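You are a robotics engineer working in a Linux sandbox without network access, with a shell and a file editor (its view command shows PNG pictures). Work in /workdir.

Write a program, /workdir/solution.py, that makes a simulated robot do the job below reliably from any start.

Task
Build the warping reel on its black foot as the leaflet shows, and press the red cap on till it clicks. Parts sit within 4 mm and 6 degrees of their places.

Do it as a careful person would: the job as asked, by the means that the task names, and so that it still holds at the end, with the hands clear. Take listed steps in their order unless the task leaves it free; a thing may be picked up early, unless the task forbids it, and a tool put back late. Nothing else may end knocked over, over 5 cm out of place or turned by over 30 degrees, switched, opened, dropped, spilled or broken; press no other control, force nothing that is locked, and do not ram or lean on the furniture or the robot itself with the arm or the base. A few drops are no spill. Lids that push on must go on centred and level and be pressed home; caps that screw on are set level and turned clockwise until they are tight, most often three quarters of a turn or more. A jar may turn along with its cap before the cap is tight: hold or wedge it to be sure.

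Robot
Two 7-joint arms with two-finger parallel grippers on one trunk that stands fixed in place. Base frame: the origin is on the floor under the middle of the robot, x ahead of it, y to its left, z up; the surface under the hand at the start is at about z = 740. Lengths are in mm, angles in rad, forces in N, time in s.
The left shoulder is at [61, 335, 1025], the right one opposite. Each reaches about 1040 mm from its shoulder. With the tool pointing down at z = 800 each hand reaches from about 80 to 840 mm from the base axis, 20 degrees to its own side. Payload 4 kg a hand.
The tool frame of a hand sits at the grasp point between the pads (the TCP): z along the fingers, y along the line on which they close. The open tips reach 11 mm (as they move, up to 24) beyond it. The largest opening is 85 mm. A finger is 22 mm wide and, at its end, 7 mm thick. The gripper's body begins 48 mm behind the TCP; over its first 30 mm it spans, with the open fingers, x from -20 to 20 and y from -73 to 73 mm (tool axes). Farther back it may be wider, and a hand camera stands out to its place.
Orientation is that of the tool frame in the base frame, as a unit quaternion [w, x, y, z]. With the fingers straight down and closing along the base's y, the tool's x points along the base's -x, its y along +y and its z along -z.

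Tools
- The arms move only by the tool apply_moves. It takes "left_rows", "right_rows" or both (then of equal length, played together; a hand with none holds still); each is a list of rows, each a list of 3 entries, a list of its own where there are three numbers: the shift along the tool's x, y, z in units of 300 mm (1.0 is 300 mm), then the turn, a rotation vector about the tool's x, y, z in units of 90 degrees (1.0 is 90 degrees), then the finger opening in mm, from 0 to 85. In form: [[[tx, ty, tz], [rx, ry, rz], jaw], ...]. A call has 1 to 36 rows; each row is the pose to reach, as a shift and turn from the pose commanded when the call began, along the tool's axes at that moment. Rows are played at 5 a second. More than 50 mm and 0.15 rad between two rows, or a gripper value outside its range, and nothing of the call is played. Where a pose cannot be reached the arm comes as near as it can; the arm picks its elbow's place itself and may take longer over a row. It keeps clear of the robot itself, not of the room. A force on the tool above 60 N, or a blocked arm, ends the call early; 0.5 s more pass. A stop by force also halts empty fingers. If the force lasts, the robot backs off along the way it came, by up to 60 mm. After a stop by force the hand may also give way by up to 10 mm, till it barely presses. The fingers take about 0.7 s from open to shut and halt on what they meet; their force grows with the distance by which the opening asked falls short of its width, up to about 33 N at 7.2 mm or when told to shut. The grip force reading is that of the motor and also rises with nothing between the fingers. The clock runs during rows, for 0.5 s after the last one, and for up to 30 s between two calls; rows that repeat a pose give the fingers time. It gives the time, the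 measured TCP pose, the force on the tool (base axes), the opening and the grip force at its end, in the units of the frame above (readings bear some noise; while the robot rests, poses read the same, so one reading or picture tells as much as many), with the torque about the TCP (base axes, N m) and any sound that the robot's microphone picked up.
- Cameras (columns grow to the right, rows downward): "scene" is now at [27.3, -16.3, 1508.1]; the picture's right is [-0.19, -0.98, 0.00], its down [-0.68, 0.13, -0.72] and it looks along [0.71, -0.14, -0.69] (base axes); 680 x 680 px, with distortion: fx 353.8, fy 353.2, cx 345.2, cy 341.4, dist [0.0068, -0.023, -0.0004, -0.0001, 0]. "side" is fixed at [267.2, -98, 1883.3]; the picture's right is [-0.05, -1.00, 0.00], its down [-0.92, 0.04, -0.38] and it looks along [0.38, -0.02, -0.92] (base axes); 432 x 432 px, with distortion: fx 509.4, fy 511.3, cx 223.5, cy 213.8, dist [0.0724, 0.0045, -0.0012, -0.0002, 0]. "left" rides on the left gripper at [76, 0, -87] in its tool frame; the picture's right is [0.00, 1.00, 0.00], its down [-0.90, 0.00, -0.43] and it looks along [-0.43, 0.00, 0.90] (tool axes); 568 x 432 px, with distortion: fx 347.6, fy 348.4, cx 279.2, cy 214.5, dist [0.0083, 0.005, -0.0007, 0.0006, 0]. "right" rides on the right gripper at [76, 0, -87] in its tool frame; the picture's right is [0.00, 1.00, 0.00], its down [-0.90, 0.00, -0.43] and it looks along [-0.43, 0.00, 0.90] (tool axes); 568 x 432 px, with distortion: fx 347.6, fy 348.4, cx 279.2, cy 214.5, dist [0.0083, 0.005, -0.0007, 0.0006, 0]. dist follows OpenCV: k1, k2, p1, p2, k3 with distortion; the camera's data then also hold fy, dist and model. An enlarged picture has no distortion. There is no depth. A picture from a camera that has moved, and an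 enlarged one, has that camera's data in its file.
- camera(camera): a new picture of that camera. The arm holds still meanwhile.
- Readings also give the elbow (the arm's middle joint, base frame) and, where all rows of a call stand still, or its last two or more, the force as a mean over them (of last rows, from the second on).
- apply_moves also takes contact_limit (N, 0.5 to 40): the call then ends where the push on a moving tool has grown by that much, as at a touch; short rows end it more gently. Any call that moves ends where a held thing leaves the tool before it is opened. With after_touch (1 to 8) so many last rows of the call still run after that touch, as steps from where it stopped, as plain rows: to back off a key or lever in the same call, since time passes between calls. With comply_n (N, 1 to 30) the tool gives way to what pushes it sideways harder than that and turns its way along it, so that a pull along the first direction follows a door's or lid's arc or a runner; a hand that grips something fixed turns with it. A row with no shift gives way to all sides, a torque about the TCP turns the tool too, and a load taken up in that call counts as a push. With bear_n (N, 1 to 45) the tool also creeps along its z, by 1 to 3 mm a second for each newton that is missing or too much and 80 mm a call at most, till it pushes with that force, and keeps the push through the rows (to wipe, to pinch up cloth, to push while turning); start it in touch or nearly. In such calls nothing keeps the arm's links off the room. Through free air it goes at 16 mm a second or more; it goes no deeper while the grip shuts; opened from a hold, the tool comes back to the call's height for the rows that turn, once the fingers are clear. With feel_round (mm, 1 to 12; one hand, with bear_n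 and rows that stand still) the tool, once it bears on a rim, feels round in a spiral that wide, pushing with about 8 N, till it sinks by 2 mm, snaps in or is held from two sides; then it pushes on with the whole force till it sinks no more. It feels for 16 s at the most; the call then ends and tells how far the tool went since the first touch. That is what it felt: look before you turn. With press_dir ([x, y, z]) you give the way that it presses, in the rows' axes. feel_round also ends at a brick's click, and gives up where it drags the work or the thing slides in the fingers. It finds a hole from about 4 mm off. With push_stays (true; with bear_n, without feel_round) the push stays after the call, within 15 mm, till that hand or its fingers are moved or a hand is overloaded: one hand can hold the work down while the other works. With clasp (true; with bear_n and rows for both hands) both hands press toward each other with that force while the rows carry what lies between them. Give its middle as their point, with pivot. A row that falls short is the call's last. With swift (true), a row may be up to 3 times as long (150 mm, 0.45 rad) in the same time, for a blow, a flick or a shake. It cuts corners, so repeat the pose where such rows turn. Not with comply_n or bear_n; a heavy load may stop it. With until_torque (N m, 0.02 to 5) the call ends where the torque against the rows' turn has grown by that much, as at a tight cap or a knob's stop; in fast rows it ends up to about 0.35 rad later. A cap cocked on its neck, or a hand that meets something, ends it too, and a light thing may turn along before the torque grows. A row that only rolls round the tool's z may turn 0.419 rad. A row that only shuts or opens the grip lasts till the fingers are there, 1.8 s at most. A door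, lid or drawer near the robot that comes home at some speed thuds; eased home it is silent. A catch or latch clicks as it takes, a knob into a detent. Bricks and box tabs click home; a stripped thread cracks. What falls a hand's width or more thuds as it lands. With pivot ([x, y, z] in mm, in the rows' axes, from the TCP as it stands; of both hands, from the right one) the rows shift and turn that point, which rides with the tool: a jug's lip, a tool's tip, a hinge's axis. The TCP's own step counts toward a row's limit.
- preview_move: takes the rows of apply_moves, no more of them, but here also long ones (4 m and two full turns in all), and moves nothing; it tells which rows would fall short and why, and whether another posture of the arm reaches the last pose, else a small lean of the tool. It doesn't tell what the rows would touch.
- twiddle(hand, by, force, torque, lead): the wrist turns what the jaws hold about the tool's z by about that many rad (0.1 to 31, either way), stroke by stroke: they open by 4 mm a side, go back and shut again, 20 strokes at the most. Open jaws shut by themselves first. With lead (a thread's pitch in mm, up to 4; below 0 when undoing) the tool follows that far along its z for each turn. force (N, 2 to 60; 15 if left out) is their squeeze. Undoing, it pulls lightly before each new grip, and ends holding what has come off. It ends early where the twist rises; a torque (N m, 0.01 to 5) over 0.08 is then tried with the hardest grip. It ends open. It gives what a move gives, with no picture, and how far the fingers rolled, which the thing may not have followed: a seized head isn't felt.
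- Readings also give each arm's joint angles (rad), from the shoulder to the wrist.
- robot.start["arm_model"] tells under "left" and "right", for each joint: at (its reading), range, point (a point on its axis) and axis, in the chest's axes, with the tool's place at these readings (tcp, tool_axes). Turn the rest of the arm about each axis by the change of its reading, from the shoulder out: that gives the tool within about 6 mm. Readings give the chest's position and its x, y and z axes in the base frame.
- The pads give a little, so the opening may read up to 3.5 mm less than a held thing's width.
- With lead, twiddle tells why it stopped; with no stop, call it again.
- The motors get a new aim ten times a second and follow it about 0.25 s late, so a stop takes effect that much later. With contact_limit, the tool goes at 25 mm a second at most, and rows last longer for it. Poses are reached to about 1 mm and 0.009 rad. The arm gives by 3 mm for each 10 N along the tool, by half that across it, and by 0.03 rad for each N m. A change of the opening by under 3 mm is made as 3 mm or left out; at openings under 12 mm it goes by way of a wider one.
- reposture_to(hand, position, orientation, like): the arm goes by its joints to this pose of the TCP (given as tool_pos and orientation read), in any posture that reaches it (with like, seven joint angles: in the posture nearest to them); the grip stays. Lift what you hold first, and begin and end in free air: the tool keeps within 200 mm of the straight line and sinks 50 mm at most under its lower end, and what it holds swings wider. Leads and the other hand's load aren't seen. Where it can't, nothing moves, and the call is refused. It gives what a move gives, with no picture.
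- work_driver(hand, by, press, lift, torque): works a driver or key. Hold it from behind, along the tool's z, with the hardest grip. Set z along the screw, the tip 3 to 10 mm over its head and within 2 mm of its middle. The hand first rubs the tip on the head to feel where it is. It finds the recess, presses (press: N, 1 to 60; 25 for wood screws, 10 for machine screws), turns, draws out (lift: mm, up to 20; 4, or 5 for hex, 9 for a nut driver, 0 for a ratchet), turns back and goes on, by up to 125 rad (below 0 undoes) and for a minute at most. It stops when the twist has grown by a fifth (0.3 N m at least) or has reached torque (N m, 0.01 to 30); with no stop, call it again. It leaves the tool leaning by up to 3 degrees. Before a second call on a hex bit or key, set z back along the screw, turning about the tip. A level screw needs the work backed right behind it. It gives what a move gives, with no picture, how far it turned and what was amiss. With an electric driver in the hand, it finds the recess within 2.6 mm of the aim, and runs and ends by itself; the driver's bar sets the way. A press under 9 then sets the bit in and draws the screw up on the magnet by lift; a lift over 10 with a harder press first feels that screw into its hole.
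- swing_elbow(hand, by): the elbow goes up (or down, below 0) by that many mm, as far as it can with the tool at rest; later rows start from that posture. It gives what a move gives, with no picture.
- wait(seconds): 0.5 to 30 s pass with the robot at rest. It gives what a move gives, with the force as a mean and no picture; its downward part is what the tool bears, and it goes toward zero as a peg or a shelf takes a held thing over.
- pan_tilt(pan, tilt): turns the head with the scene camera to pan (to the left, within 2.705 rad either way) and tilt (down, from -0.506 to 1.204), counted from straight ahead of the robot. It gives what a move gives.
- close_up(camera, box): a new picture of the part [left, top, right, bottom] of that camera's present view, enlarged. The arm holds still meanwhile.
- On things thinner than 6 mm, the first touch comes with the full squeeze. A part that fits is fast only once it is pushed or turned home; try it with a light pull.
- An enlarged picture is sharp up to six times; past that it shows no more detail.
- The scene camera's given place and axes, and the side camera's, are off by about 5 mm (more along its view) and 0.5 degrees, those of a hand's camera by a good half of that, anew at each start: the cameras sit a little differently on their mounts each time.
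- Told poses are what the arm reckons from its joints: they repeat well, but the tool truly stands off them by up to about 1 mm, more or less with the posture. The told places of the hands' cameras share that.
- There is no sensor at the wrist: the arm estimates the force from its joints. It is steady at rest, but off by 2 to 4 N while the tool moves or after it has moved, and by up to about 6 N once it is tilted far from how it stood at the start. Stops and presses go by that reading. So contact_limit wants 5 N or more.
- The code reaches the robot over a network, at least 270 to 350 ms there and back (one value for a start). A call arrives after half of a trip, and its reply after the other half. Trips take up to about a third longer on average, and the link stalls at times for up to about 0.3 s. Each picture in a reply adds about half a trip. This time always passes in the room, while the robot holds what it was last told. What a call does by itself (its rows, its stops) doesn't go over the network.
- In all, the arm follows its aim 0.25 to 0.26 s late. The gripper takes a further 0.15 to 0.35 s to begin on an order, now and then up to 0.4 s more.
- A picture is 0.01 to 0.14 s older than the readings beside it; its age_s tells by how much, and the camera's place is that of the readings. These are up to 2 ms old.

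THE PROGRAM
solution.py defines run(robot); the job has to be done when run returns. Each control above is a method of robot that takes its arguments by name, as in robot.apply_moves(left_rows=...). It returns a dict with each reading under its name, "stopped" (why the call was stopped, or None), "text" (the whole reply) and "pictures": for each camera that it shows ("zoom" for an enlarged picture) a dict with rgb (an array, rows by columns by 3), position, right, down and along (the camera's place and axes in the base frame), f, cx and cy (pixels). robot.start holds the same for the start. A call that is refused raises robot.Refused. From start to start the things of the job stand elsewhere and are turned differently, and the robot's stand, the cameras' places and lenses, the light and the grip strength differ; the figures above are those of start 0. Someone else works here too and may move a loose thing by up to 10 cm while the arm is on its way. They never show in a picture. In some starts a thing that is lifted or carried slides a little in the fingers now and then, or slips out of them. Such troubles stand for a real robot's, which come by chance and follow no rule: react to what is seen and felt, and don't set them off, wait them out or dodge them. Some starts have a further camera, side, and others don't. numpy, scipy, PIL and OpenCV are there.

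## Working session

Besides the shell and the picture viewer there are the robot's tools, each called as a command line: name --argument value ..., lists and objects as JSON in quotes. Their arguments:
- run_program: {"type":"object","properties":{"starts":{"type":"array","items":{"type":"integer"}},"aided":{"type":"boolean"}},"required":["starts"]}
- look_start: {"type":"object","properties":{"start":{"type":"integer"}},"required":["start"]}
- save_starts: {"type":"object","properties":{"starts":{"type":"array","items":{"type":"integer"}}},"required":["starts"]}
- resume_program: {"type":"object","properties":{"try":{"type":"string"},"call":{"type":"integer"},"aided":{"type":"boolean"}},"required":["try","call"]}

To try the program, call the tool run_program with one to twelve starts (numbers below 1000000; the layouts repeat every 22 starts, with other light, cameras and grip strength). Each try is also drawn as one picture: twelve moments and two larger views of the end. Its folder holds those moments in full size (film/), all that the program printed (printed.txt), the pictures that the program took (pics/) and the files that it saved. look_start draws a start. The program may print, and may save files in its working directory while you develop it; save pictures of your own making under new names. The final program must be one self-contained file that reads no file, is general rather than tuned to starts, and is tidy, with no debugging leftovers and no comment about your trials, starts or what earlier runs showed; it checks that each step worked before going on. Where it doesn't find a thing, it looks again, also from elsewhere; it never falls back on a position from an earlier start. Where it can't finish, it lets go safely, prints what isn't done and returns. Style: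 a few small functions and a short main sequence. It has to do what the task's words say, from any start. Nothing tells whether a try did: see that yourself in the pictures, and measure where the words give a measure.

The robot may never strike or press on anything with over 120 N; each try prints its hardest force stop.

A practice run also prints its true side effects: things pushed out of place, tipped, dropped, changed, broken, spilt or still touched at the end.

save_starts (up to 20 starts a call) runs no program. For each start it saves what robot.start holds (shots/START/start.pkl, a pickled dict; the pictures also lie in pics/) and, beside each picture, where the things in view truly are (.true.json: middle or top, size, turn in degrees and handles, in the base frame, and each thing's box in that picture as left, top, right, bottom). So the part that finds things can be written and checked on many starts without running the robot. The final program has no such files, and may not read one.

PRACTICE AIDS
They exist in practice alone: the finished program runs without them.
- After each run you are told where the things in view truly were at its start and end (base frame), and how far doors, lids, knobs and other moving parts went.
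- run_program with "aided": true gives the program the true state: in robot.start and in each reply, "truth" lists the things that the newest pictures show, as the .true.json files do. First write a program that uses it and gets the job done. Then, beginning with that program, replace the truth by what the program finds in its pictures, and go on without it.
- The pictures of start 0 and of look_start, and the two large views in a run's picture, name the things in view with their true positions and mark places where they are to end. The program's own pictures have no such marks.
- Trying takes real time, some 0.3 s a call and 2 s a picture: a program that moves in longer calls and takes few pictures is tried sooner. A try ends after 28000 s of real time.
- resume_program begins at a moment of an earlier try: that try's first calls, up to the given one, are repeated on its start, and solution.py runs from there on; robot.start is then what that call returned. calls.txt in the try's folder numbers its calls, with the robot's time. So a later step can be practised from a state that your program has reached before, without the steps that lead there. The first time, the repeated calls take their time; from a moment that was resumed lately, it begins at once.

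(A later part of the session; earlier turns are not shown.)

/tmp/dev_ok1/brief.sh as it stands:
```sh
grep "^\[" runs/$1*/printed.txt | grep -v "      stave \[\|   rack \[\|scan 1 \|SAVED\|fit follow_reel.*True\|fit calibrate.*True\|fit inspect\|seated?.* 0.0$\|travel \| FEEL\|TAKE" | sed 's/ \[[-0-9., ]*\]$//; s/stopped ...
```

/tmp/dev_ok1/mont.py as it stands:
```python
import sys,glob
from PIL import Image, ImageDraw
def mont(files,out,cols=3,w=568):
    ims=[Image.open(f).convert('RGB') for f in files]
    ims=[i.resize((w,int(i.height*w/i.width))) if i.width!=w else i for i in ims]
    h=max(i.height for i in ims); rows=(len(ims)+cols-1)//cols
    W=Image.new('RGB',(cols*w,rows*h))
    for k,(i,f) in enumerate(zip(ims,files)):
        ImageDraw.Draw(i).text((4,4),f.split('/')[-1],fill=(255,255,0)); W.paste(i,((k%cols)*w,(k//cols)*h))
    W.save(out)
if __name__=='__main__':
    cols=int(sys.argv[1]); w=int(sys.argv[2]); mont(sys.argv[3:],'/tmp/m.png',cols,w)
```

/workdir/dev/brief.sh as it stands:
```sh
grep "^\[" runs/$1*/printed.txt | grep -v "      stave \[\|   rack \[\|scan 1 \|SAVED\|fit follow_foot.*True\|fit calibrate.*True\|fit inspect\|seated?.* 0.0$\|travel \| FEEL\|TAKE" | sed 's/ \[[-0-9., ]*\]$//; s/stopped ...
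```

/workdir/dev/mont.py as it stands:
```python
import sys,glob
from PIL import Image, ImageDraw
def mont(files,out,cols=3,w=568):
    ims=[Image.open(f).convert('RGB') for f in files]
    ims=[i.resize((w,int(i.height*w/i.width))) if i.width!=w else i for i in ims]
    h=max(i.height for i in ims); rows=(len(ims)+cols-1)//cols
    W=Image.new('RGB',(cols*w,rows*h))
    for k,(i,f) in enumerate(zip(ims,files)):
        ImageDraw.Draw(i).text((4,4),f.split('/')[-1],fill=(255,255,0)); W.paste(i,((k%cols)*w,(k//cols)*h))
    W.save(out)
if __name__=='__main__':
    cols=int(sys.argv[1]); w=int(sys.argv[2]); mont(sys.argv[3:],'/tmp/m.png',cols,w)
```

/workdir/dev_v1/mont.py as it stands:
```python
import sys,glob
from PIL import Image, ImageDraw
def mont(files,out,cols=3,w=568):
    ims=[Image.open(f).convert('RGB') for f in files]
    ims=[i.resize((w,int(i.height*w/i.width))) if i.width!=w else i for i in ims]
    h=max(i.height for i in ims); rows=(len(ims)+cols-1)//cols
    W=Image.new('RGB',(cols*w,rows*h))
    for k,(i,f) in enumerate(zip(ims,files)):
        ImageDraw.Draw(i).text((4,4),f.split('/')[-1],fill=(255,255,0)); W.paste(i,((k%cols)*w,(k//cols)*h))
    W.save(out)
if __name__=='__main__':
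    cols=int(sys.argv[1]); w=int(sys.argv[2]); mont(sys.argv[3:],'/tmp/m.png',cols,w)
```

run_program --starts '[5]' --aided true

```text
start 5: the program ran to its end; ended at 1133 s after 422 calls; force stops 0; side effects: none; picture: runs/020_start5/film.png
truly, at the start (base frame, mm): reel foot middle [671.0, -93.0, 841.0], turned -18.0 degrees; cross arm middle [660.0, 56.0, 755.0], turned 0.0 degrees; cross arm middle [660.0, 112.0, 755.0], turned 0.0 degrees; cross arm middle [660.0, 168.0, 755.0], turned 0.0 degrees; cross arm middle [660.0, 224.0, 755.0], turned 0.0 degrees; reel stave middle [660.0, -380.0, 824.0], turned -90.0 degrees; reel stave middle [660.0, -440.0, 824.0], turned -90.0 degrees; reel stave middle [718.0, -380.0, 824.0], turned -90.0 degrees; reel stave middle [718.0, -440.0, 824.0], turned -90.0 degrees; white bearing ring middle [541.0, -351.0, 749.0], turned -60.0 degrees; red end cap middle [768.0, -447.0, 749.0], turned 110.0 degrees; arm board middle [660.0, 140.0, 743.0], turned -90.0 degrees
truly, at the end (base frame, mm): reel foot middle [671.0, -93.0, 841.0], turned -18.0 degrees; cross arm middle [672.0, -93.0, 783.0], turned -56.0 degrees; cross arm middle [672.0, -93.0, 783.0], turned 33.0 degrees; cross arm middle [672.0, -93.0, 921.0], turned -56.0 degrees; cross arm middle [672.0, -93.0, 921.0], turned 33.0 degrees; reel stave middle [736.0, -188.0, 852.0], turned -68.0 degrees; reel stave middle [608.0, 3.0, 852.0], turned -45.0 degrees; reel stave middle [576.0, -156.0, 852.0], turned 66.0 degrees; reel stave middle [768.0, -30.0, 852.0], turned -91.0 degrees; white bearing ring middle [672.0, -93.0, 770.0], turned 45.0 degrees; red end cap middle [671.0, -93.0, 941.0], turned 147.0 degrees;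 blue towel middle [590.0, 416.0, 766.0], its own corners [[534.0, 330.0, 749.0], [567.0, 385.0, 741.0], [625.0, 500.0, 741.0], [530.0, 380.0, 754.0]], 16% lying open; stave rack middle [650.0, -410.0, 752.0], turned -90.0 degrees
yaw 0.0 lean [0.1, -0.2] at [761.0, -445.5, 768.4] head -5 tilt 28
[1048s #385]    fit take cap [767.3, -446.3, 750.0] yaw 0.0 lean [0.1, -0.1] True 0.86
[1058s #390] took right 22.0 at [760.8, -446.1, 813.9] head -5 tilt 28 [-0.218, 0.89, -0.063, 1.384, 0.007, 0.386, 0.093]
[1063s #391] DROP cap [626.8, -297.3, 838.7] yaw 16.5 lean [0.1, -0.1]
[1067s #393] TROUBLE test drop
[1068s #394] SAVED 9 built
test drop
[1073s #396]    fit follow_foot foot [670.6, -92.0, 740.0] yaw 0.0 lean [-0.0, 0.0] True 0.62
[1073s #396] scan 1 cross arm 
[1073s #396]    CPU find_rack 1.7
[1073s #396] scan 1 bearing ring 
[1073s #396] scan 1 cap 
[1073s #396]       cap [591.8, -260.9, 751.0] yaw 0.0 lean [0.0, 0.0] False 0.78
[1073s #396] scan 1 stave 
[1073s #396]       rack [649.9, -408.4, 740.0] yaw 0.1 lean [0.0, -0.0] False 0.84
[1084s #400]    fit inspect rack [649.9, -408.4, 740.0] yaw 0.1 lean [0.0, -0.0] False 0.06
[1084s #400] scan 2 cap sure
[1084s #400]       cap [594.3, -263.0, 749.9] yaw -0.0 lean [0.1, 0.5] True 0.8
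[1084s #400]    CPU scan 1.8
[1084s #400] TAKE cap [594.3, -263.0, 749.9] yaw -0.0 lean [0.1, 0.5] at [588.2, -264.2, 768.6] head 13 tilt 20
[1088s #402]    fit take cap [594.7, -263.1, 750.0] yaw 0.0 lean [-0.2, 0.1] True 0.84
[1099s #408] took right 21.7 at [588.2, -264.1, 814.0] head 13 tilt 20 [0.253, 0.635, 0.22, 1.922, -0.621, 0.291, 0.696]
[1106s #411] held cap [650.5, -102.0, 964.2] yaw 15.1 lean [-0.2, -0.1] moved [-0.2  0.2 -0. ] [ 0.3 -0.1 -0. ] 0.71
[1106s #411]    fit follow_foot foot [670.6, -92.1, 740.0] yaw -0.0 lean [0.0, -0.0] True 0.8
[1106s #411]    fit measure_seat x [670.6, -92.4, 740.0] yaw -0.0 lean [0.0, -0.0] True 0.83
[1106s #411] seat [670.6 -92.4 941. ] at [644.7, -105.2, 982.7] head 28 tilt 20 [0.583, 0.578, 0.407, 1.368, -0.36, 0.908, 0.386]
[1111s #413] over: off [ 0.1 -0.2 18.2]
[1114s #414] lowered: True off [0.3 0.3 2.3] [-1.6, -0.5, 6.2]
[1114s #415]    SOUND 'heard' snap ['heard: snap']
[1123s #419]    MISSED right [-3.8 -1.1  9.6] [-0.3  0.  -0.3] [0.571, 0.604, 0.391, 1.323, -0.353, 0.923, 0.372] at [654.9, -100.9, 991.1] head 28 tilt 20 4 time: 1122.8 | left_tool_pos: [400.1, 559.9, 1030.1] | left_orientation: [-0.036, 0.958, 0.256, 0.127] | left_ft_force: [0.2, 0.9, 1.1] | left_mean force: [0.23, 0.87, 1.08] | left_moment: [0.0, 0.05, -0.06] | left_gripper_width: 38.1 | left_grasp_force: 0.0 | left_joint angles: [-0.538, 0.086, 0.084, 1.861, -0.038
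[1124s #420] SAVED 10 built
[1133s #422] END wall 1882 cpu 236
```

```bash
cd /workdir; bash dev/brief.sh 020 | grep -v "fit measure_seat\|^\[[0-9]*s #[0-9]*\] seat \|fit take" | head -150
```

```text
[27s #6] fixtures foot [670.1, -90.0, 740.0] yaw -0.0 lean [0.0, 0.0] x [809.6, -183.5, 740.0] yaw -1.3 lean
[27s #7]       cross arm [659.1, 113.7, 755.0] yaw 0.1 lean [-0.0, 0.0] DOWN False 0.88
[27s #7]       cross arm [659.2, 225.7, 755.0] yaw 0.1 lean [-0.0, 0.0] DOWN False 0.86
[27s #7]       cross arm [659.2, 169.6, 755.0] yaw 0.1 lean [0.0, -0.0] False 0.82
[27s #7]       cross arm [659.1, 57.6, 755.0] yaw 0.0 lean [0.0, -0.0] False 0.81
[27s #7]    CPU scan 2.0
[27s #7]       bearing ring [541.1, -348.5, 751.0] yaw -0.0 lean [-0.0, 0.0] False 0.92
[59s #18] calib left [-0.47  1.67 -4.23] [ 0.05 -0.03  0.06] foot [672.4, -94.0, 740.0] yaw 0.0 lean
[93s #28] calib right [0.99 0.14 6.87] [-0.1   0.11  0.01] foot [670.8, -92.2, 740.0] yaw 0.0 lean
[108s #31]       cross arm [659.0, 113.8, 755.0] yaw 0.1 lean [-0.0, 0.0] DOWN False 0.88
[108s #31]       cross arm [659.0, 225.7, 755.0] yaw 0.1 lean [-0.0, 0.0] DOWN False 0.87
[108s #31]       cross arm [659.1, 57.7, 755.0] yaw 0.1 lean [0.0, -0.0] False 0.82
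[108s #31]       cross arm [658.8, 169.6, 755.0] yaw 0.1 lean [0.0, -0.0] False 0.81
[108s #31]    CPU scan 3.0
[108s #31]       bearing ring [540.4, -347.8, 751.0] yaw -0.0 lean [-0.0, 0.0] False 0.93
[121s #36] scan 2 bearing ring sure
[121s #36]       bearing ring [540.8, -350.2, 749.9] yaw 89.3 lean [-11.1, -0.1] True 0.91
[143s #45] took right 53.9 at [533.3, -343.7, 811.2] head -59 tilt 61
[148s #46] DROP bearing ring [618.7, -107.0, 801.4] yaw 164.7 lean
[152s #48] TROUBLE test drop
[160s #51]       cross arm [659.7, 112.3, 755.0] yaw 0.1 lean [-0.0, 0.0] DOWN False 0.88
[160s #51]       cross arm [659.6, 224.1, 755.0] yaw 0.1 lean [-0.0, 0.0] DOWN False 0.87
[160s #51]       cross arm [659.7, 56.2, 755.0] yaw 0.1 lean [0.0, -0.0] False 0.82
[160s #51]       cross arm [659.5, 168.0, 755.0] yaw 0.1 lean [0.0, -0.0] False 0.81
[160s #51]    CPU scan 2.9
[160s #51]       bearing ring [621.4, -109.5, 751.0] yaw -0.0 lean [-0.0, 0.0] False 0.95
[174s #56] scan 2 bearing ring sure
[174s #56]       bearing ring [614.4, -107.4, 762.5] yaw -0.0 lean [-0.5, -0.4] True 0.94
[199s #71] took right 53.5 at [605.9, -107.3, 825.1] head -7 tilt 56
[202s #74] held bearing ring [621.8, -113.5, 962.6] yaw 29.7 lean [0.0, 0.1] moved [ 0.4  0.5 -0.6] [-0.5 -0.  -0. ] 0.94
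[213s #81] over: off
[228s #86] lowered: True off [-0.3 -0.2  1.9]
[233s #90]    seated? bearing ring [671.1, -92.2, 770.9] yaw 30.0 lean [0.0, 0.1] 0.88 1.0
[251s #97]    seated? cross arm [671.5, -92.8, 802.0] yaw -72.6 lean [0.1, -1.4] 0.28 0.02
[251s #97] scan 2 cross arm sure
[251s #97]       cross arm [660.9, 111.1, 755.2] yaw 0.1 lean [0.2, -1.1] DOWN True 0.86
[251s #97]       cross arm [661.2, 223.6, 755.0] yaw 0.1 lean [0.2, 1.5] DOWN True 0.82
[251s #97]       cross arm [660.9, 167.5, 754.9] yaw 0.1 lean [-0.1, -1.4] True 0.82
[251s #97]       cross arm [661.1, 55.4, 755.1] yaw 0.1 lean [-0.1, -0.2] True 0.8
[251s #97]    CPU scan 7.5
[275s #107] took left 25.9 at [608.0, 55.3, 819.0] head 0 tilt 35
[282s #110] held cross arm [697.2, -78.7, 961.1] yaw -59.9 lean [0.9, -0.5] moved [ 1.  -0.7 -1.2] [0.3 1.  0.2] 0.86
[287s #112] over: off [ 2.000e-01 -1.000e-01  1.757e+02]
[302s #117] lowered: True off [ 0.3  0.6 -0.8]
[305s #120]    seated? cross arm [672.4, -93.1, 783.7] yaw -60.5 lean [-0.1, -0.8] 0.76 1.0
[329s #132] took left 25.9 at [608.3, 112.0, 818.3] head 0 tilt 35
[338s #135] held cross arm [656.0, -68.0, 961.6] yaw 29.5 lean [-2.5, -0.1] DOWN moved [-0.2  0.  -0.6] [-0.2  2.6  0.3] 0.9
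[347s #140] over: off
[359s #145]    stopped: row 6 (left hand) force
[379s #146]    MISSED left [-6.9 -1.1  8.5] [-0.4  1.4  1.3] [0.974, 1.166, 0.101, 0.88, 0.66, 1.084, -1.745] at [625.9, -119.4, 816.0] head 29 tilt 3
[379s #147]    stopped: row 5 (left hand) force
[399s #148]    MISSED left [-1.2 -3.9  0.9] [-2.3  1.3  2.8] [1.004, 1.145, 0.148, 0.96, 0.67, 1.011, -1.765] at [625.7, -119.6, 805.1] head 29 tilt 3
[399s #149]    stopped: row 5 (left hand) force
[401s #149] lowered: False off [0.1 0.5 6.8]
[401s #149] TROUBLE the cross arm doesn't go home
[401s #151] held cross arm [672.9, -92.1, 792.9] yaw 26.2 lean [6.3, 8.5] DOWN moved [0.6 0.9 3.2] [ 7.2 -3.8  0.6] 0.74
[408s #154] over: off
[408s #155]    stopped: row 5 (left hand) force
[410s #156]    stopped: row 6 (left hand): it sank and bears again, or is held from two sides
[422s #157]    stopped: row 5 (left hand) force
[424s #158]    stopped: row 6 (left hand): it sank and bears again, or is held from two sides
[435s #159]    stopped: row 4 (left hand) force
[437s #159] lowered: True off [1.3 0.2 4.8]
[441s #162]    seated? cross arm [670.9, -94.0, 794.2] yaw 33.0 lean [2.1, -3.3] DOWN 0.81 1.0
[441s #162] TROUBLE the cross arm doesn't sit right
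[452s #166]    seated? cross arm [666.6, -90.7, 796.0] yaw 32.7 lean [-0.2, -2.0] DOWN 0.76 1.0
[452s #166]       cross arm [659.7, 224.2, 755.0] yaw 0.0 lean [-0.0, 0.0] DOWN False 0.86
[452s #166]       cross arm [659.5, 168.0, 755.0] yaw 0.1 lean [0.0, 0.0] False 0.81
[452s #166]       cross arm [666.6, -90.7, 796.0] yaw 32.7 lean [-0.2, -2.0] DOWN False 0.76
[452s #166]    CPU scan 2.7
[464s #170]    seated? cross arm [669.8, -90.6, 797.1] yaw 34.0 lean [3.2, -0.9] DOWN 0.6 0.99
[464s #170] scan 2 cross arm sure
[464s #170]       cross arm [658.2, 224.9, 755.5] yaw 0.1 lean [0.1, 0.6] DOWN True 0.87
[464s #170]       cross arm [658.5, 168.6, 755.8] yaw -0.2 lean [-0.7, -0.6] True 0.82
[464s #170]       cross arm [670.4, -92.5, 791.5] yaw 33.1 lean [1.6, -4.5] DOWN True 0.77
[464s #170]    CPU scan 14.5
[489s #176] took right 26.2 at [625.6, -120.1, 810.3] head 33 tilt 34
[489s #178] held cross arm [671.2, -92.6, 791.3] yaw 32.2 lean [3.0, -3.5] DOWN moved [ 0.5  0.2 -0.2] [ 1.  -1.4 -0.9] 0.66
[496s #181] over: off
[496s #182]    stopped: row 9 (right hand) force
[517s #183]    MISSED right [-4.7 -0.5  7.9] [-0.7  0.8  0.8] [0.091, 0.77, -0.246, 1.887, 0.468, -0.07, -0.113] at [627.0, -122.3, 810.5] head 34 til
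[517s #183] lowered: True off [ 0.8 -0.3 -0.6]
[522s #186]    MISSED right [-3.4  1.3  3.5] [ 0.7 -0.6 -0.6] [0.01, 0.712, -0.325, 1.925, 0.49, -0.021, -0.098] at [612.0, -131.5, 827.8] head 33 til
[522s #187]    seated? cross arm [671.3, -91.9, 783.0] yaw 33.4 lean [0.6, 0.6] DOWN 0.81 1.0
[531s #192]    seated? stave [741.0, -190.7, 850.6] yaw 0.1 lean [3.1, -1.9] 0.35 0.3
[531s #192] scan 2 stave sure
[552s #203] took right 17.5 at [656.6, -379.0, 918.6] head -10 tilt 28
[555s #206] held stave [712.8, -190.2, 883.5] yaw 14.7 lean [0.0, -0.1] moved [0.1 0.2 0.9] [0.1 0.  0. ] 0.74
[565s #212] over: off
[569s #213] lowered: True off [-0.2 -0.6 -1.4]
[572s #216]    seated? stave [734.9, -187.9, 852.0] yaw 15.0 lean [0.3, -0.4] 0.69 1.0
[594s #227] took right 17.5 at [714.1, -378.8, 919.4] head -11 tilt 28
[598s #228] DROP stave [641.9, -165.2, 906.3] yaw 26.1 lean
[601s #230] TROUBLE test drop
[607s #233]       cross arm [659.6, 224.3, 755.0] yaw 0.1 lean [-0.0, 0.0] DOWN False 0.86
[607s #233]       cross arm [659.5, 168.1, 755.0] yaw 0.1 lean [0.0, 0.0] False 0.8
[607s #233]    CPU scan 2.2
[607s #233]    CPU find_rack 1.7
[607s #233]       cap [764.1, -443.0, 751.0] yaw 0.0 lean [0.0, 0.0] False 0.54
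[607s #233]    seated? stave [601.8, 13.5, 849.9] yaw 0.0 lean [0.9, 1.4] 0.32 0.2
[607s #233]    CPU scan 3.0
[622s #237]    seated? stave [605.8, 7.4, 850.1] yaw -0.1 lean [-2.3, -2.8] 0.17 0.34
[622s #237] scan 2 stave sure
[622s #237]    CPU scan 16.3
[622s #237]    CPU plan 12.4
[622s #237]    CPU plan 12.4
[663s #242] scan 2 stave sure
[663s #242]    CPU scan 17.7
[699s #253] took right 17.5 at [656.8, -438.1, 919.1] head -14 tilt 28
[706s #256] held stave [587.5, -5.9, 882.1] yaw 44.7 lean [0.2, 0.0] moved [0.5 0.7 0.1] [ 0.1 -0.  -0. ] 0.7
[716s #262] over: off
[720s #263] lowered: True off [ 0.   0.7 -1. ]
[723s #266]    seated? stave [607.5, 3.8, 852.5] yaw 45.0 lean [0.1, -0.2] 0.71 1.0
[726s #267]    CPU plan 11.7
[726s #267]    CPU plan 11.8
[768s #276] took right 17.8 at [715.3, -438.7, 918.5] head -3 tilt 28
[780s #280] held stave [749.1, -36.9, 882.7] yaw 30.0 lean [0.1, 0.2] moved [0.6 0.5 0.8] [ 0.1 -0.1 -0. ] 0.71
[790s #286] over: off
[793s #287] lowered: True off [ 0.1 -0.3 -0.7]
[796s #290]    seated? stave [766.5, -29.3, 852.3] yaw 30.0 lean [0.0, -0.3] 0.76 1.0
[799s #291]    CPU plan 12.3
[799s #291]    CPU plan 13.0
[799s #291] TROUBLE there is no stave that can be taken
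[830s #293]       cross arm [659.7, 224.2, 755.0] yaw 0.1 lean [-0.0, 0.0] DOWN False 0.86
[830s #293]       cross arm [659.4, 168.0, 755.0] yaw 0.1 lean [0.0, 0.0] False 0.8
[830s #293]    CPU scan 2.0
[830s #293]    CPU find_rack 1.8
[830s #293]       cap [764.1, -443.0, 751.0] yaw 0.0 lean [0.0, 0.0] False 0.58
[830s #293]    seated? stave [574.4, -153.4, 854.5] yaw 0.0 lean [-3.1, 1.7] 0.36 0.15
[830s #293]    CPU scan 2.9
[850s #298] scan 2 stave sure
[850s #298]    CPU scan 12.0
[882s #308] took right 17.8 at [259.4, -1.1, 813.1] head 82 tilt 35
[888s #311] held stave [495.1, -175.7, 884.1] yaw 60.1 lean [-0.2, 0.3] moved [0.5 1.  0.8] [-0.1 -0.5  0. ] 0.72
[899s #317] over: off
[902s #318] lowered: True off [-0.3 -0.9 -1.3]
[906s #321]    seated? stave [575.5, -154.9, 852.7] yaw 60.0 lean [-0.1, 0.1] 0.76 0.93
[924s #328]    seated? cross arm [671.6, -89.0, 798.9] yaw -57.3 lean [0.4, 0.6] 0.54 0.99
[924s #328] scan 2 cross arm sure
[924s #328]       cross arm [661.0, 223.1, 755.3] yaw 0.0 lean [0.2, -1.2] DOWN True 0.86
[924s #328]       cross arm [661.3, 167.3, 755.1] yaw 0.0 lean [-0.1, 0.0] True 0.79
[924s #328]    CPU scan 4.8
[942s #336] took left 25.9 at [607.1, 167.0, 818.9] head -0 tilt 35
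[949s #339] held cross arm [695.9, -76.8, 962.7] yaw -56.2 lean [0.4, -0.1] moved [ 0.7 -1.  -1.2] [ 0.3  0.6 -0. ] 0.82
[959s #345] over: off
[964s #346] lowered: True off [ 0.1  0.2 -0.6]
[968s #349]    seated? cross arm [673.0, -93.2, 921.8] yaw -55.7 lean [-0.1, -0.6] 0.79 1.0
[991s #362] took left 25.9 at [605.7, 223.1, 817.5] head -0 tilt 48
[1003s #366] held cross arm [655.6, -69.0, 962.6] yaw 33.7 lean [-1.6, -0.3] DOWN moved [ 0.2  0.4 -0.9] [-0.1  1.2  0.5] 0.9
[1013s #372] over: off
```

View /workdir/runs/020_start5/film.png

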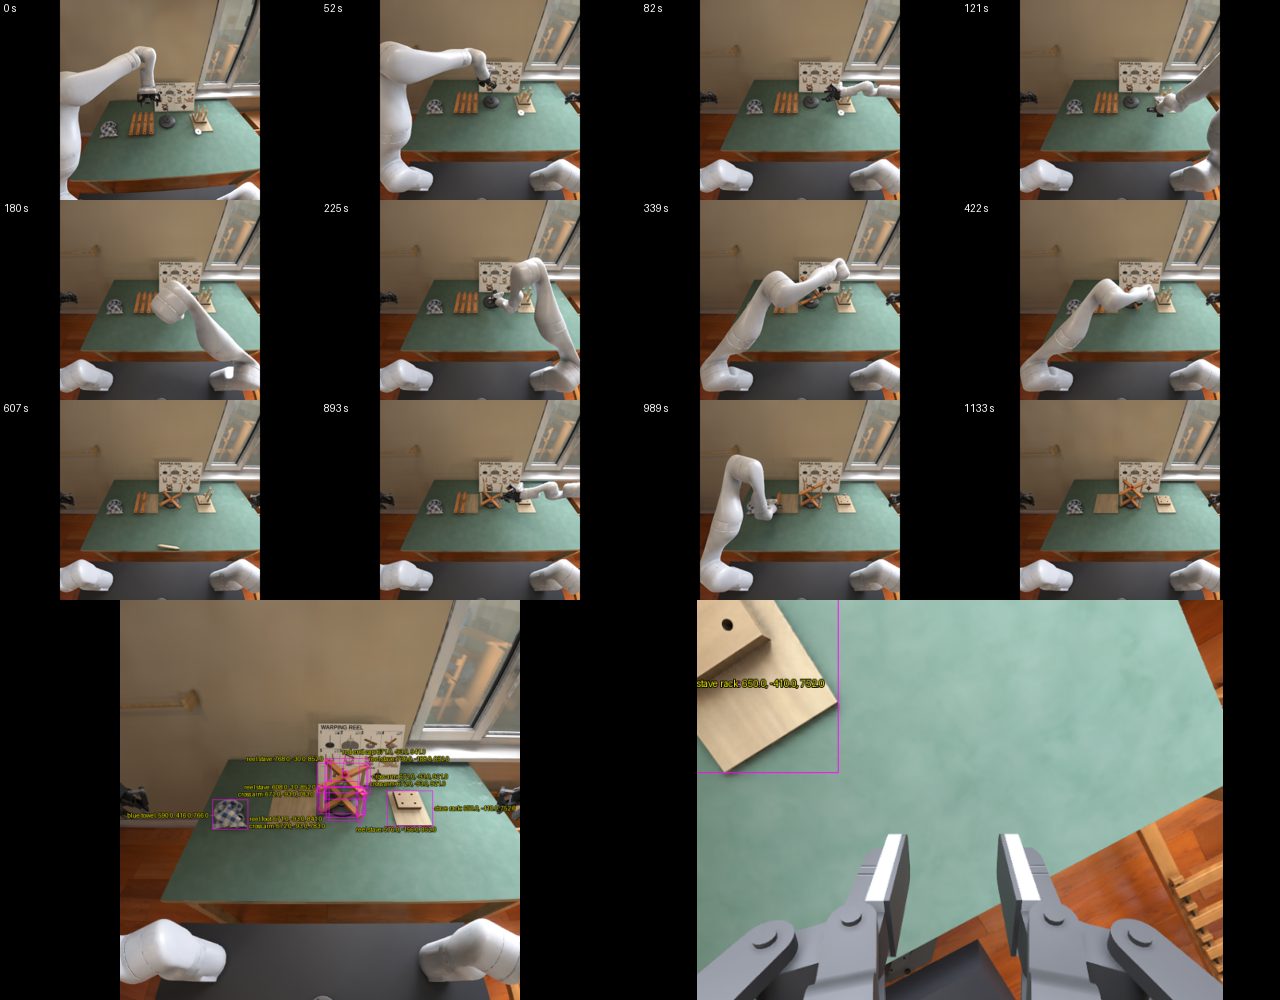

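```bash
cd /workdir; grep -n "#13[5-9]\]\|#14[0-9]\]\|#15[0-9]\]\|#18[0-7]\]" runs/020_start5/printed.txt | cut -c1-420 | grep -v "      cross\|rack"; grep -h "FEEL" runs/01[0-9]*/printed.txt | cut -c1-330
```

```text
109:[338s #135] held cross arm [656.0, -68.0, 961.6] yaw 29.5 lean [-2.5, -0.1] DOWN moved [-0.2  0.  -0.6] [-0.2  2.6  0.3] 0.9
110:[338s #135]    fit follow_foot foot [672.9, -93.5, 740.0] yaw -0.0 lean [-0.0, 0.0] True 0.71
111:[338s #135]    fit measure_seat x [672.3, -93.4, 740.1] yaw 0.0 lean [-0.0, 0.0] True 0.63
112:[338s #135] seat [672.3 -93.4 783. ] at [610.0, -93.9, 980.3] head 29 tilt 35 [0.922, 0.923, 0.028, 0.792, 0.599, 1.365, -1.524]
113:[347s #140] over: off [  0.   -0.2 175.9]
114:[359s #145]    stopped: stopped in row 6 (left hand): the force on the tool changed by as much as was asked; the commanded pose now li
115:[361s #146]    FEEL {'stopped': None, 'time': 379.2, "left joints allow a turn about the tool's z of": [4.887, -1.745], 'the left tool went since the first touch': [-0.2, 0.1, -2.4], 'head pan, tilt': [0.0, 0.848]} time: 379.2
127:[379s #146]    MISSED left [-6.9 -1.1  8.5] [-0.4  1.4  1.3] [0.974, 1.166, 0.101, 0.88, 0.66, 1.084, -1.745] at [625.9, -119.4, 816.0] head 29 tilt 37 6 time: 379.2 | left_tool_pos: [625.2, -118.8, 805.0] | left_orientation: [-0.076, 0.915, 0.231, 0.322] | left_ft_force: [5.7, 2.9, 4.7] | left_mean force: [2.28, 1.01, 7.55] | left_moment: [-0.12, 0.03, -0.07] | left_gripper_width: 25.9 | left_grasp_force: 27.3 |
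128:[379s #147]    stopped: stopped in row 5 (left hand): the force on the tool changed by as much as was asked; the commanded pose now li
129:[381s #148]    FEEL {'stopped': None, 'time': 398.8, "left joints allow a turn about the tool's z of": [4.887, -1.92], 'the left tool went since the first touch': [-2.3, 3.3, -1.1], 'head pan, tilt': [0.0, 0.848]} time: 398.8
141:[399s #148]    MISSED left [-1.2 -3.9  0.9] [-2.3  1.3  2.8] [1.004, 1.145, 0.148, 0.96, 0.67, 1.011, -1.765] at [625.7, -119.6, 805.1] head 29 tilt 39 6 time: 398.8 | left_tool_pos: [623.4, -116.4, 803.6] | left_orientation: [-0.071, 0.914, 0.212, 0.337] | left_ft_force: [-2.0, -1.2, 8.7] | left_mean force: [-0.18, -1.24, 7.25] | left_moment: [0.17, -0.06, 0.1] | left_gripper_width: 25.9 | left_grasp_force: 26.6
142:[399s #149]    stopped: stopped in row 5 (left hand): the force on the tool changed by as much as was asked; the commanded pose now li
143:[401s #149] lowered: False off [0.1 0.5 6.8] [1.2, -2.8, 1.4]
144:[401s #149] TROUBLE the cross arm doesn't go home
146:[401s #151] held cross arm [672.9, -92.1, 792.9] yaw 26.2 lean [6.3, 8.5] DOWN moved [0.6 0.9 3.2] [ 7.2 -3.8  0.6] 0.74
147:[408s #154] over: off [-0.4  0.8 18. ]
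148:[408s #155]    stopped: stopped in row 5 (left hand): the force on the tool changed by as much as was asked; the commanded pose now li
149:[410s #156]    stopped: stopped in row 6 (left hand): it sank and bears again, or is held from two sides; the commanded pose is now th
150:[410s #156]    FEEL {'stopped': 'stopped in row 6 (left hand): it sank and bears again, or is held from two sides; the commanded pose is now the measured one', 'time': 422.1, "left joints allow a turn about the tool's z of": [5.061, -2.094], 'the left tool went since the first touch': [-1.2, 3.0, -6.6], 'head pan, tilt': [0.0, 0.848], 'stopped in row 6 (left hand)': 'it sank and bears again, or is held from two s
162:[422s #157]    stopped: stopped in row 5 (left hand): the force on the tool changed by as much as was asked; the commanded pose now li
163:[424s #158]    stopped: stopped in row 6 (left hand): it sank and bears again, or is held from two sides; the commanded pose is now th
164:[424s #158]    FEEL {'stopped': 'stopped in row 6 (left hand): it sank and bears again, or is held from two sides; the commanded pose is now the measured one', 'time': 435.1, "left joints allow a turn about the tool's z of": [5.061, -2.094], 'the left tool went since the first touch': [0.8, -1.6, -4.7], 'head pan, tilt': [0.0, 0.848], 'stopped in row 6 (left hand)': 'it sank and bears again, or is held from two s
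176:[435s #159]    stopped: stopped in row 4 (left hand): the force on the tool changed by as much as was asked; the commanded pose now li
177:[437s #159] lowered: True off [1.3 0.2 4.8] [1.1, -0.9, 2.0]
208:[496s #181] over: off [-0.4  0.  20.9]
209:[496s #182]    stopped: stopped in row 9 (right hand): the force on the tool changed by as much as was asked; the commanded pose now l
210:[499s #183]    FEEL {'stopped': None, 'time': 516.9, "right joints allow a turn about the tool's z of": [5.061, -4.363], 'the right tool went since the first touch': [-0.1, 0.5, -0.6], 'head pan, tilt': [0.0, 0.848]} time: 516.9
222:[517s #183]    MISSED right [-4.7 -0.5  7.9] [-0.7  0.8  0.8] [0.091, 0.77, -0.246, 1.887, 0.468, -0.07, -0.113] at [627.0, -122.3, 810.5] head 34 tilt 33 6 time: 516.9 | left_tool_pos: [400.0, 560.2, 1030.5] | left_orientation: [-0.034, 0.957, 0.257, 0.128] | left_ft_force: [-0.3, -1.2, 0.3] | left_mean force: [-0.47, -0.84, 0.56] | left_moment: [0.11, 0.0, 0.04] | left_gripper_width: 38.1 | left_grasp_force: 0.
223:[517s #183] lowered: True off [ 0.8 -0.3 -0.6] [-3.8, -2.2, 6.8]
224:[522s #186]    MISSED right [-3.4  1.3  3.5] [ 0.7 -0.6 -0.6] [0.01, 0.712, -0.325, 1.925, 0.49, -0.021, -0.098] at [612.0, -131.5, 827.8] head 33 tilt 34 4 time: 522.1 | left_tool_pos: [400.1, 560.2, 1030.4] | left_orientation: [-0.034, 0.957, 0.257, 0.128] | left_ft_force: [-0.3, -1.0, 0.6] | left_mean force: [-0.31, -1.03, 0.66] | left_moment: [0.1, 0.0, 0.04] | left_gripper_width: 38.1 | left_grasp_force: 0.1
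225:[522s #187]    seated? cross arm [671.3, -91.9, 783.0] yaw 33.4 lean [0.6, 0.6] DOWN 0.81 1.0
[560s #257]    FEEL {'stopped': 'stopped in row 6 (left hand): it sank and bears again, or is held from two sides; the commanded pose is now the measured one', 'time': 563.1, "left joints allow a turn about the tool's z of": [4.712, -2.618], 'the left tool went since the first touch': [-0.2, 0.3, -8.7], 'head pan, tilt': [0.0, 0
[301s #117]    FEEL {'stopped': 'stopped in row 6 (left hand): it sank and bears again, or is held from two sides; the commanded pose is now the measured one', 'time': 309.9, "left joints allow a turn about the tool's z of": [5.061, -2.618], 'the left tool went since the first touch': [-0.8, -0.9, -10.6], 'head pan, tilt': [0.0,
[312s #119]    FEEL {'stopped': 'stopped in row 6 (left hand): it sank and bears again, or is held from two sides; the commanded pose is now the measured one', 'time': 314.9, "left joints allow a turn about the tool's z of": [5.061, -2.618], 'the left tool went since the first touch': [0.3, 0.1, -7.7], 'head pan, tilt': [0.0, 0.
```

```bash
cd /workdir; ls runs/020_start5/ov_1[3-8]*; python3 dev/mont.py 1 1136 runs/020_start5/ov_135_seat.jpg runs/020_start5/ov_120_seated.jpg runs/020_start5/ov_162_seated.jpg
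```

```text
runs/020_start5/ov_135_seat.jpg
runs/020_start5/ov_162_seated.jpg
runs/020_start5/ov_166_scan.jpg
runs/020_start5/ov_170_scan.jpg
runs/020_start5/ov_172_take.jpg
runs/020_start5/ov_187_seated.jpg
```

```bash
cd /workdir; grep "^\[" runs/020_start5/printed.txt | sed -n '/#230\]/,/#311\]/p' | grep "stave\|travel\|CPU" | cut -c1-200; python3 dev/mont.py 1 1136 runs/020_start5/ov_237_scan.jpg runs/020_start5/ov_242_scan.jpg runs/020_start5/ov_298_scan.jpg
```

```text
[607s #233]    CPU scan 2.2
[607s #233]    CPU find_rack 1.7
[607s #233]    seated? stave [601.8, 13.5, 849.9] yaw 0.0 lean [0.9, 1.4] 0.32 0.2
[607s #233] scan 1 stave 
[607s #233]       stave [733.7, 203.8, 752.0] yaw 20.5 lean [61.8, 28.2] False 0.66
[607s #233]       stave [718.2, -438.2, 824.2] yaw 0.0 lean [0.2, -0.1] False 0.66
[607s #233]       stave [660.1, -438.3, 824.2] yaw 0.0 lean [-0.1, 0.0] False 0.65
[607s #233]    CPU scan 3.0
[622s #237]    seated? stave [605.8, 7.4, 850.1] yaw -0.1 lean [-2.3, -2.8] 0.17 0.34
[622s #237] scan 2 stave sure
[622s #237]       stave [718.2, -438.2, 824.2] yaw 0.0 lean [0.2, -0.1] False 0.0
[622s #237]       stave [660.1, -438.3, 824.2] yaw 0.0 lean [-0.1, 0.0] False 0.0
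[622s #237]       stave [587.1, 150.1, 758.7] yaw -166.6 lean [75.0, 13.4] DOWN True 0.58
[622s #237]    CPU scan 16.3
[622s #237]    CPU plan 12.4
[622s #237]    CPU plan 12.4
[663s #242]    seated? stave [605.4, 4.0, 852.0] yaw 0.0 lean [0.0, 0.0] 0.0 0.0
[663s #242] scan 2 stave sure
[663s #242]       stave [717.2, -439.1, 824.3] yaw 0.2 lean [0.4, 0.1] True 0.65
[663s #242]       stave [659.7, -438.8, 824.5] yaw 0.2 lean [-0.1, -0.2] True 0.58
[663s #242]       stave [587.1, 150.1, 758.7] yaw -166.6 lean [75.0, 13.4] DOWN True 0.0
[663s #242]    CPU scan 17.7
[663s #242] TAKE stave [659.7, -438.8, 824.5] yaw 0.2 lean [-0.1, -0.2] at [656.9, -438.3, 873.8] head -14 tilt 28
[683s #244]    fit take stave [659.2, -439.2, 824.4] yaw 0.2 lean [-0.0, -0.1] True 0.71
[706s #256] held stave [587.5, -5.9, 882.1] yaw 44.7 lean [0.2, 0.0] moved [0.5 0.7 0.1] [ 0.1 -0.  -0. ] 0.7
[723s #266]    seated? stave [607.5, 3.8, 852.5] yaw 45.0 lean [0.1, -0.2] 0.71 1.0
[726s #267]    CPU plan 11.7
[726s #267]    CPU plan 11.8
[726s #267] TAKE stave [717.2, -439.1, 824.3] yaw 0.2 lean [0.4, 0.1] at [714.8, -438.9, 873.6] head -3 tilt 28
[755s #269]    fit take stave [717.3, -439.3, 824.3] yaw 0.2 lean [-0.0, -0.1] True 0.7
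[780s #280] held stave [749.1, -36.9, 882.7] yaw 30.0 lean [0.1, 0.2] moved [0.6 0.5 0.8] [ 0.1 -0.1 -0. ] 0.71
[796s #290]    seated? stave [766.5, -29.3, 852.3] yaw 30.0 lean [0.0, -0.3] 0.76 1.0
[799s #291]    CPU plan 12.3
[799s #291]    CPU plan 13.0
[799s #291] TROUBLE there is no stave that can be taken
[830s #293]    CPU scan 2.0
[830s #293]    CPU find_rack 1.8
[830s #293]    seated? stave [574.4, -153.4, 854.5] yaw 0.0 lean [-3.1, 1.7] 0.36 0.15
[830s #293] scan 1 stave 
[830s #293]       stave [253.1, -51.4, 752.0] yaw 80.8 lean [8.4, 81.6] False 0.63
[830s #293]    CPU scan 2.9
[850s #298]    seated? stave [574.1, -156.9, 852.0] yaw 0.0 lean [0.0, 0.0] 0.0 0.0
[850s #298] scan 2 stave sure
[850s #298]       stave [253.0, -51.6, 749.2] yaw 76.4 lean [8.1, 81.9] True 0.66
[850s #298]    CPU scan 12.0
[850s #298] TAKE stave [253.0, -51.6, 749.2] yaw 76.4 lean [8.1, 81.9] at [260.3, -0.9, 767.8] head 82 tilt 35
[869s #300]    fit take stave [252.2, -52.1, 749.8] yaw -96.2 lean [8.3, 81.7] DOWN True 0.8
[888s #311] held stave [495.1, -175.7, 884.1] yaw 60.1 lean [-0.2, 0.3] moved [0.5 1.  0.8] [-0.1 -0.5  0. ] 0.72
```

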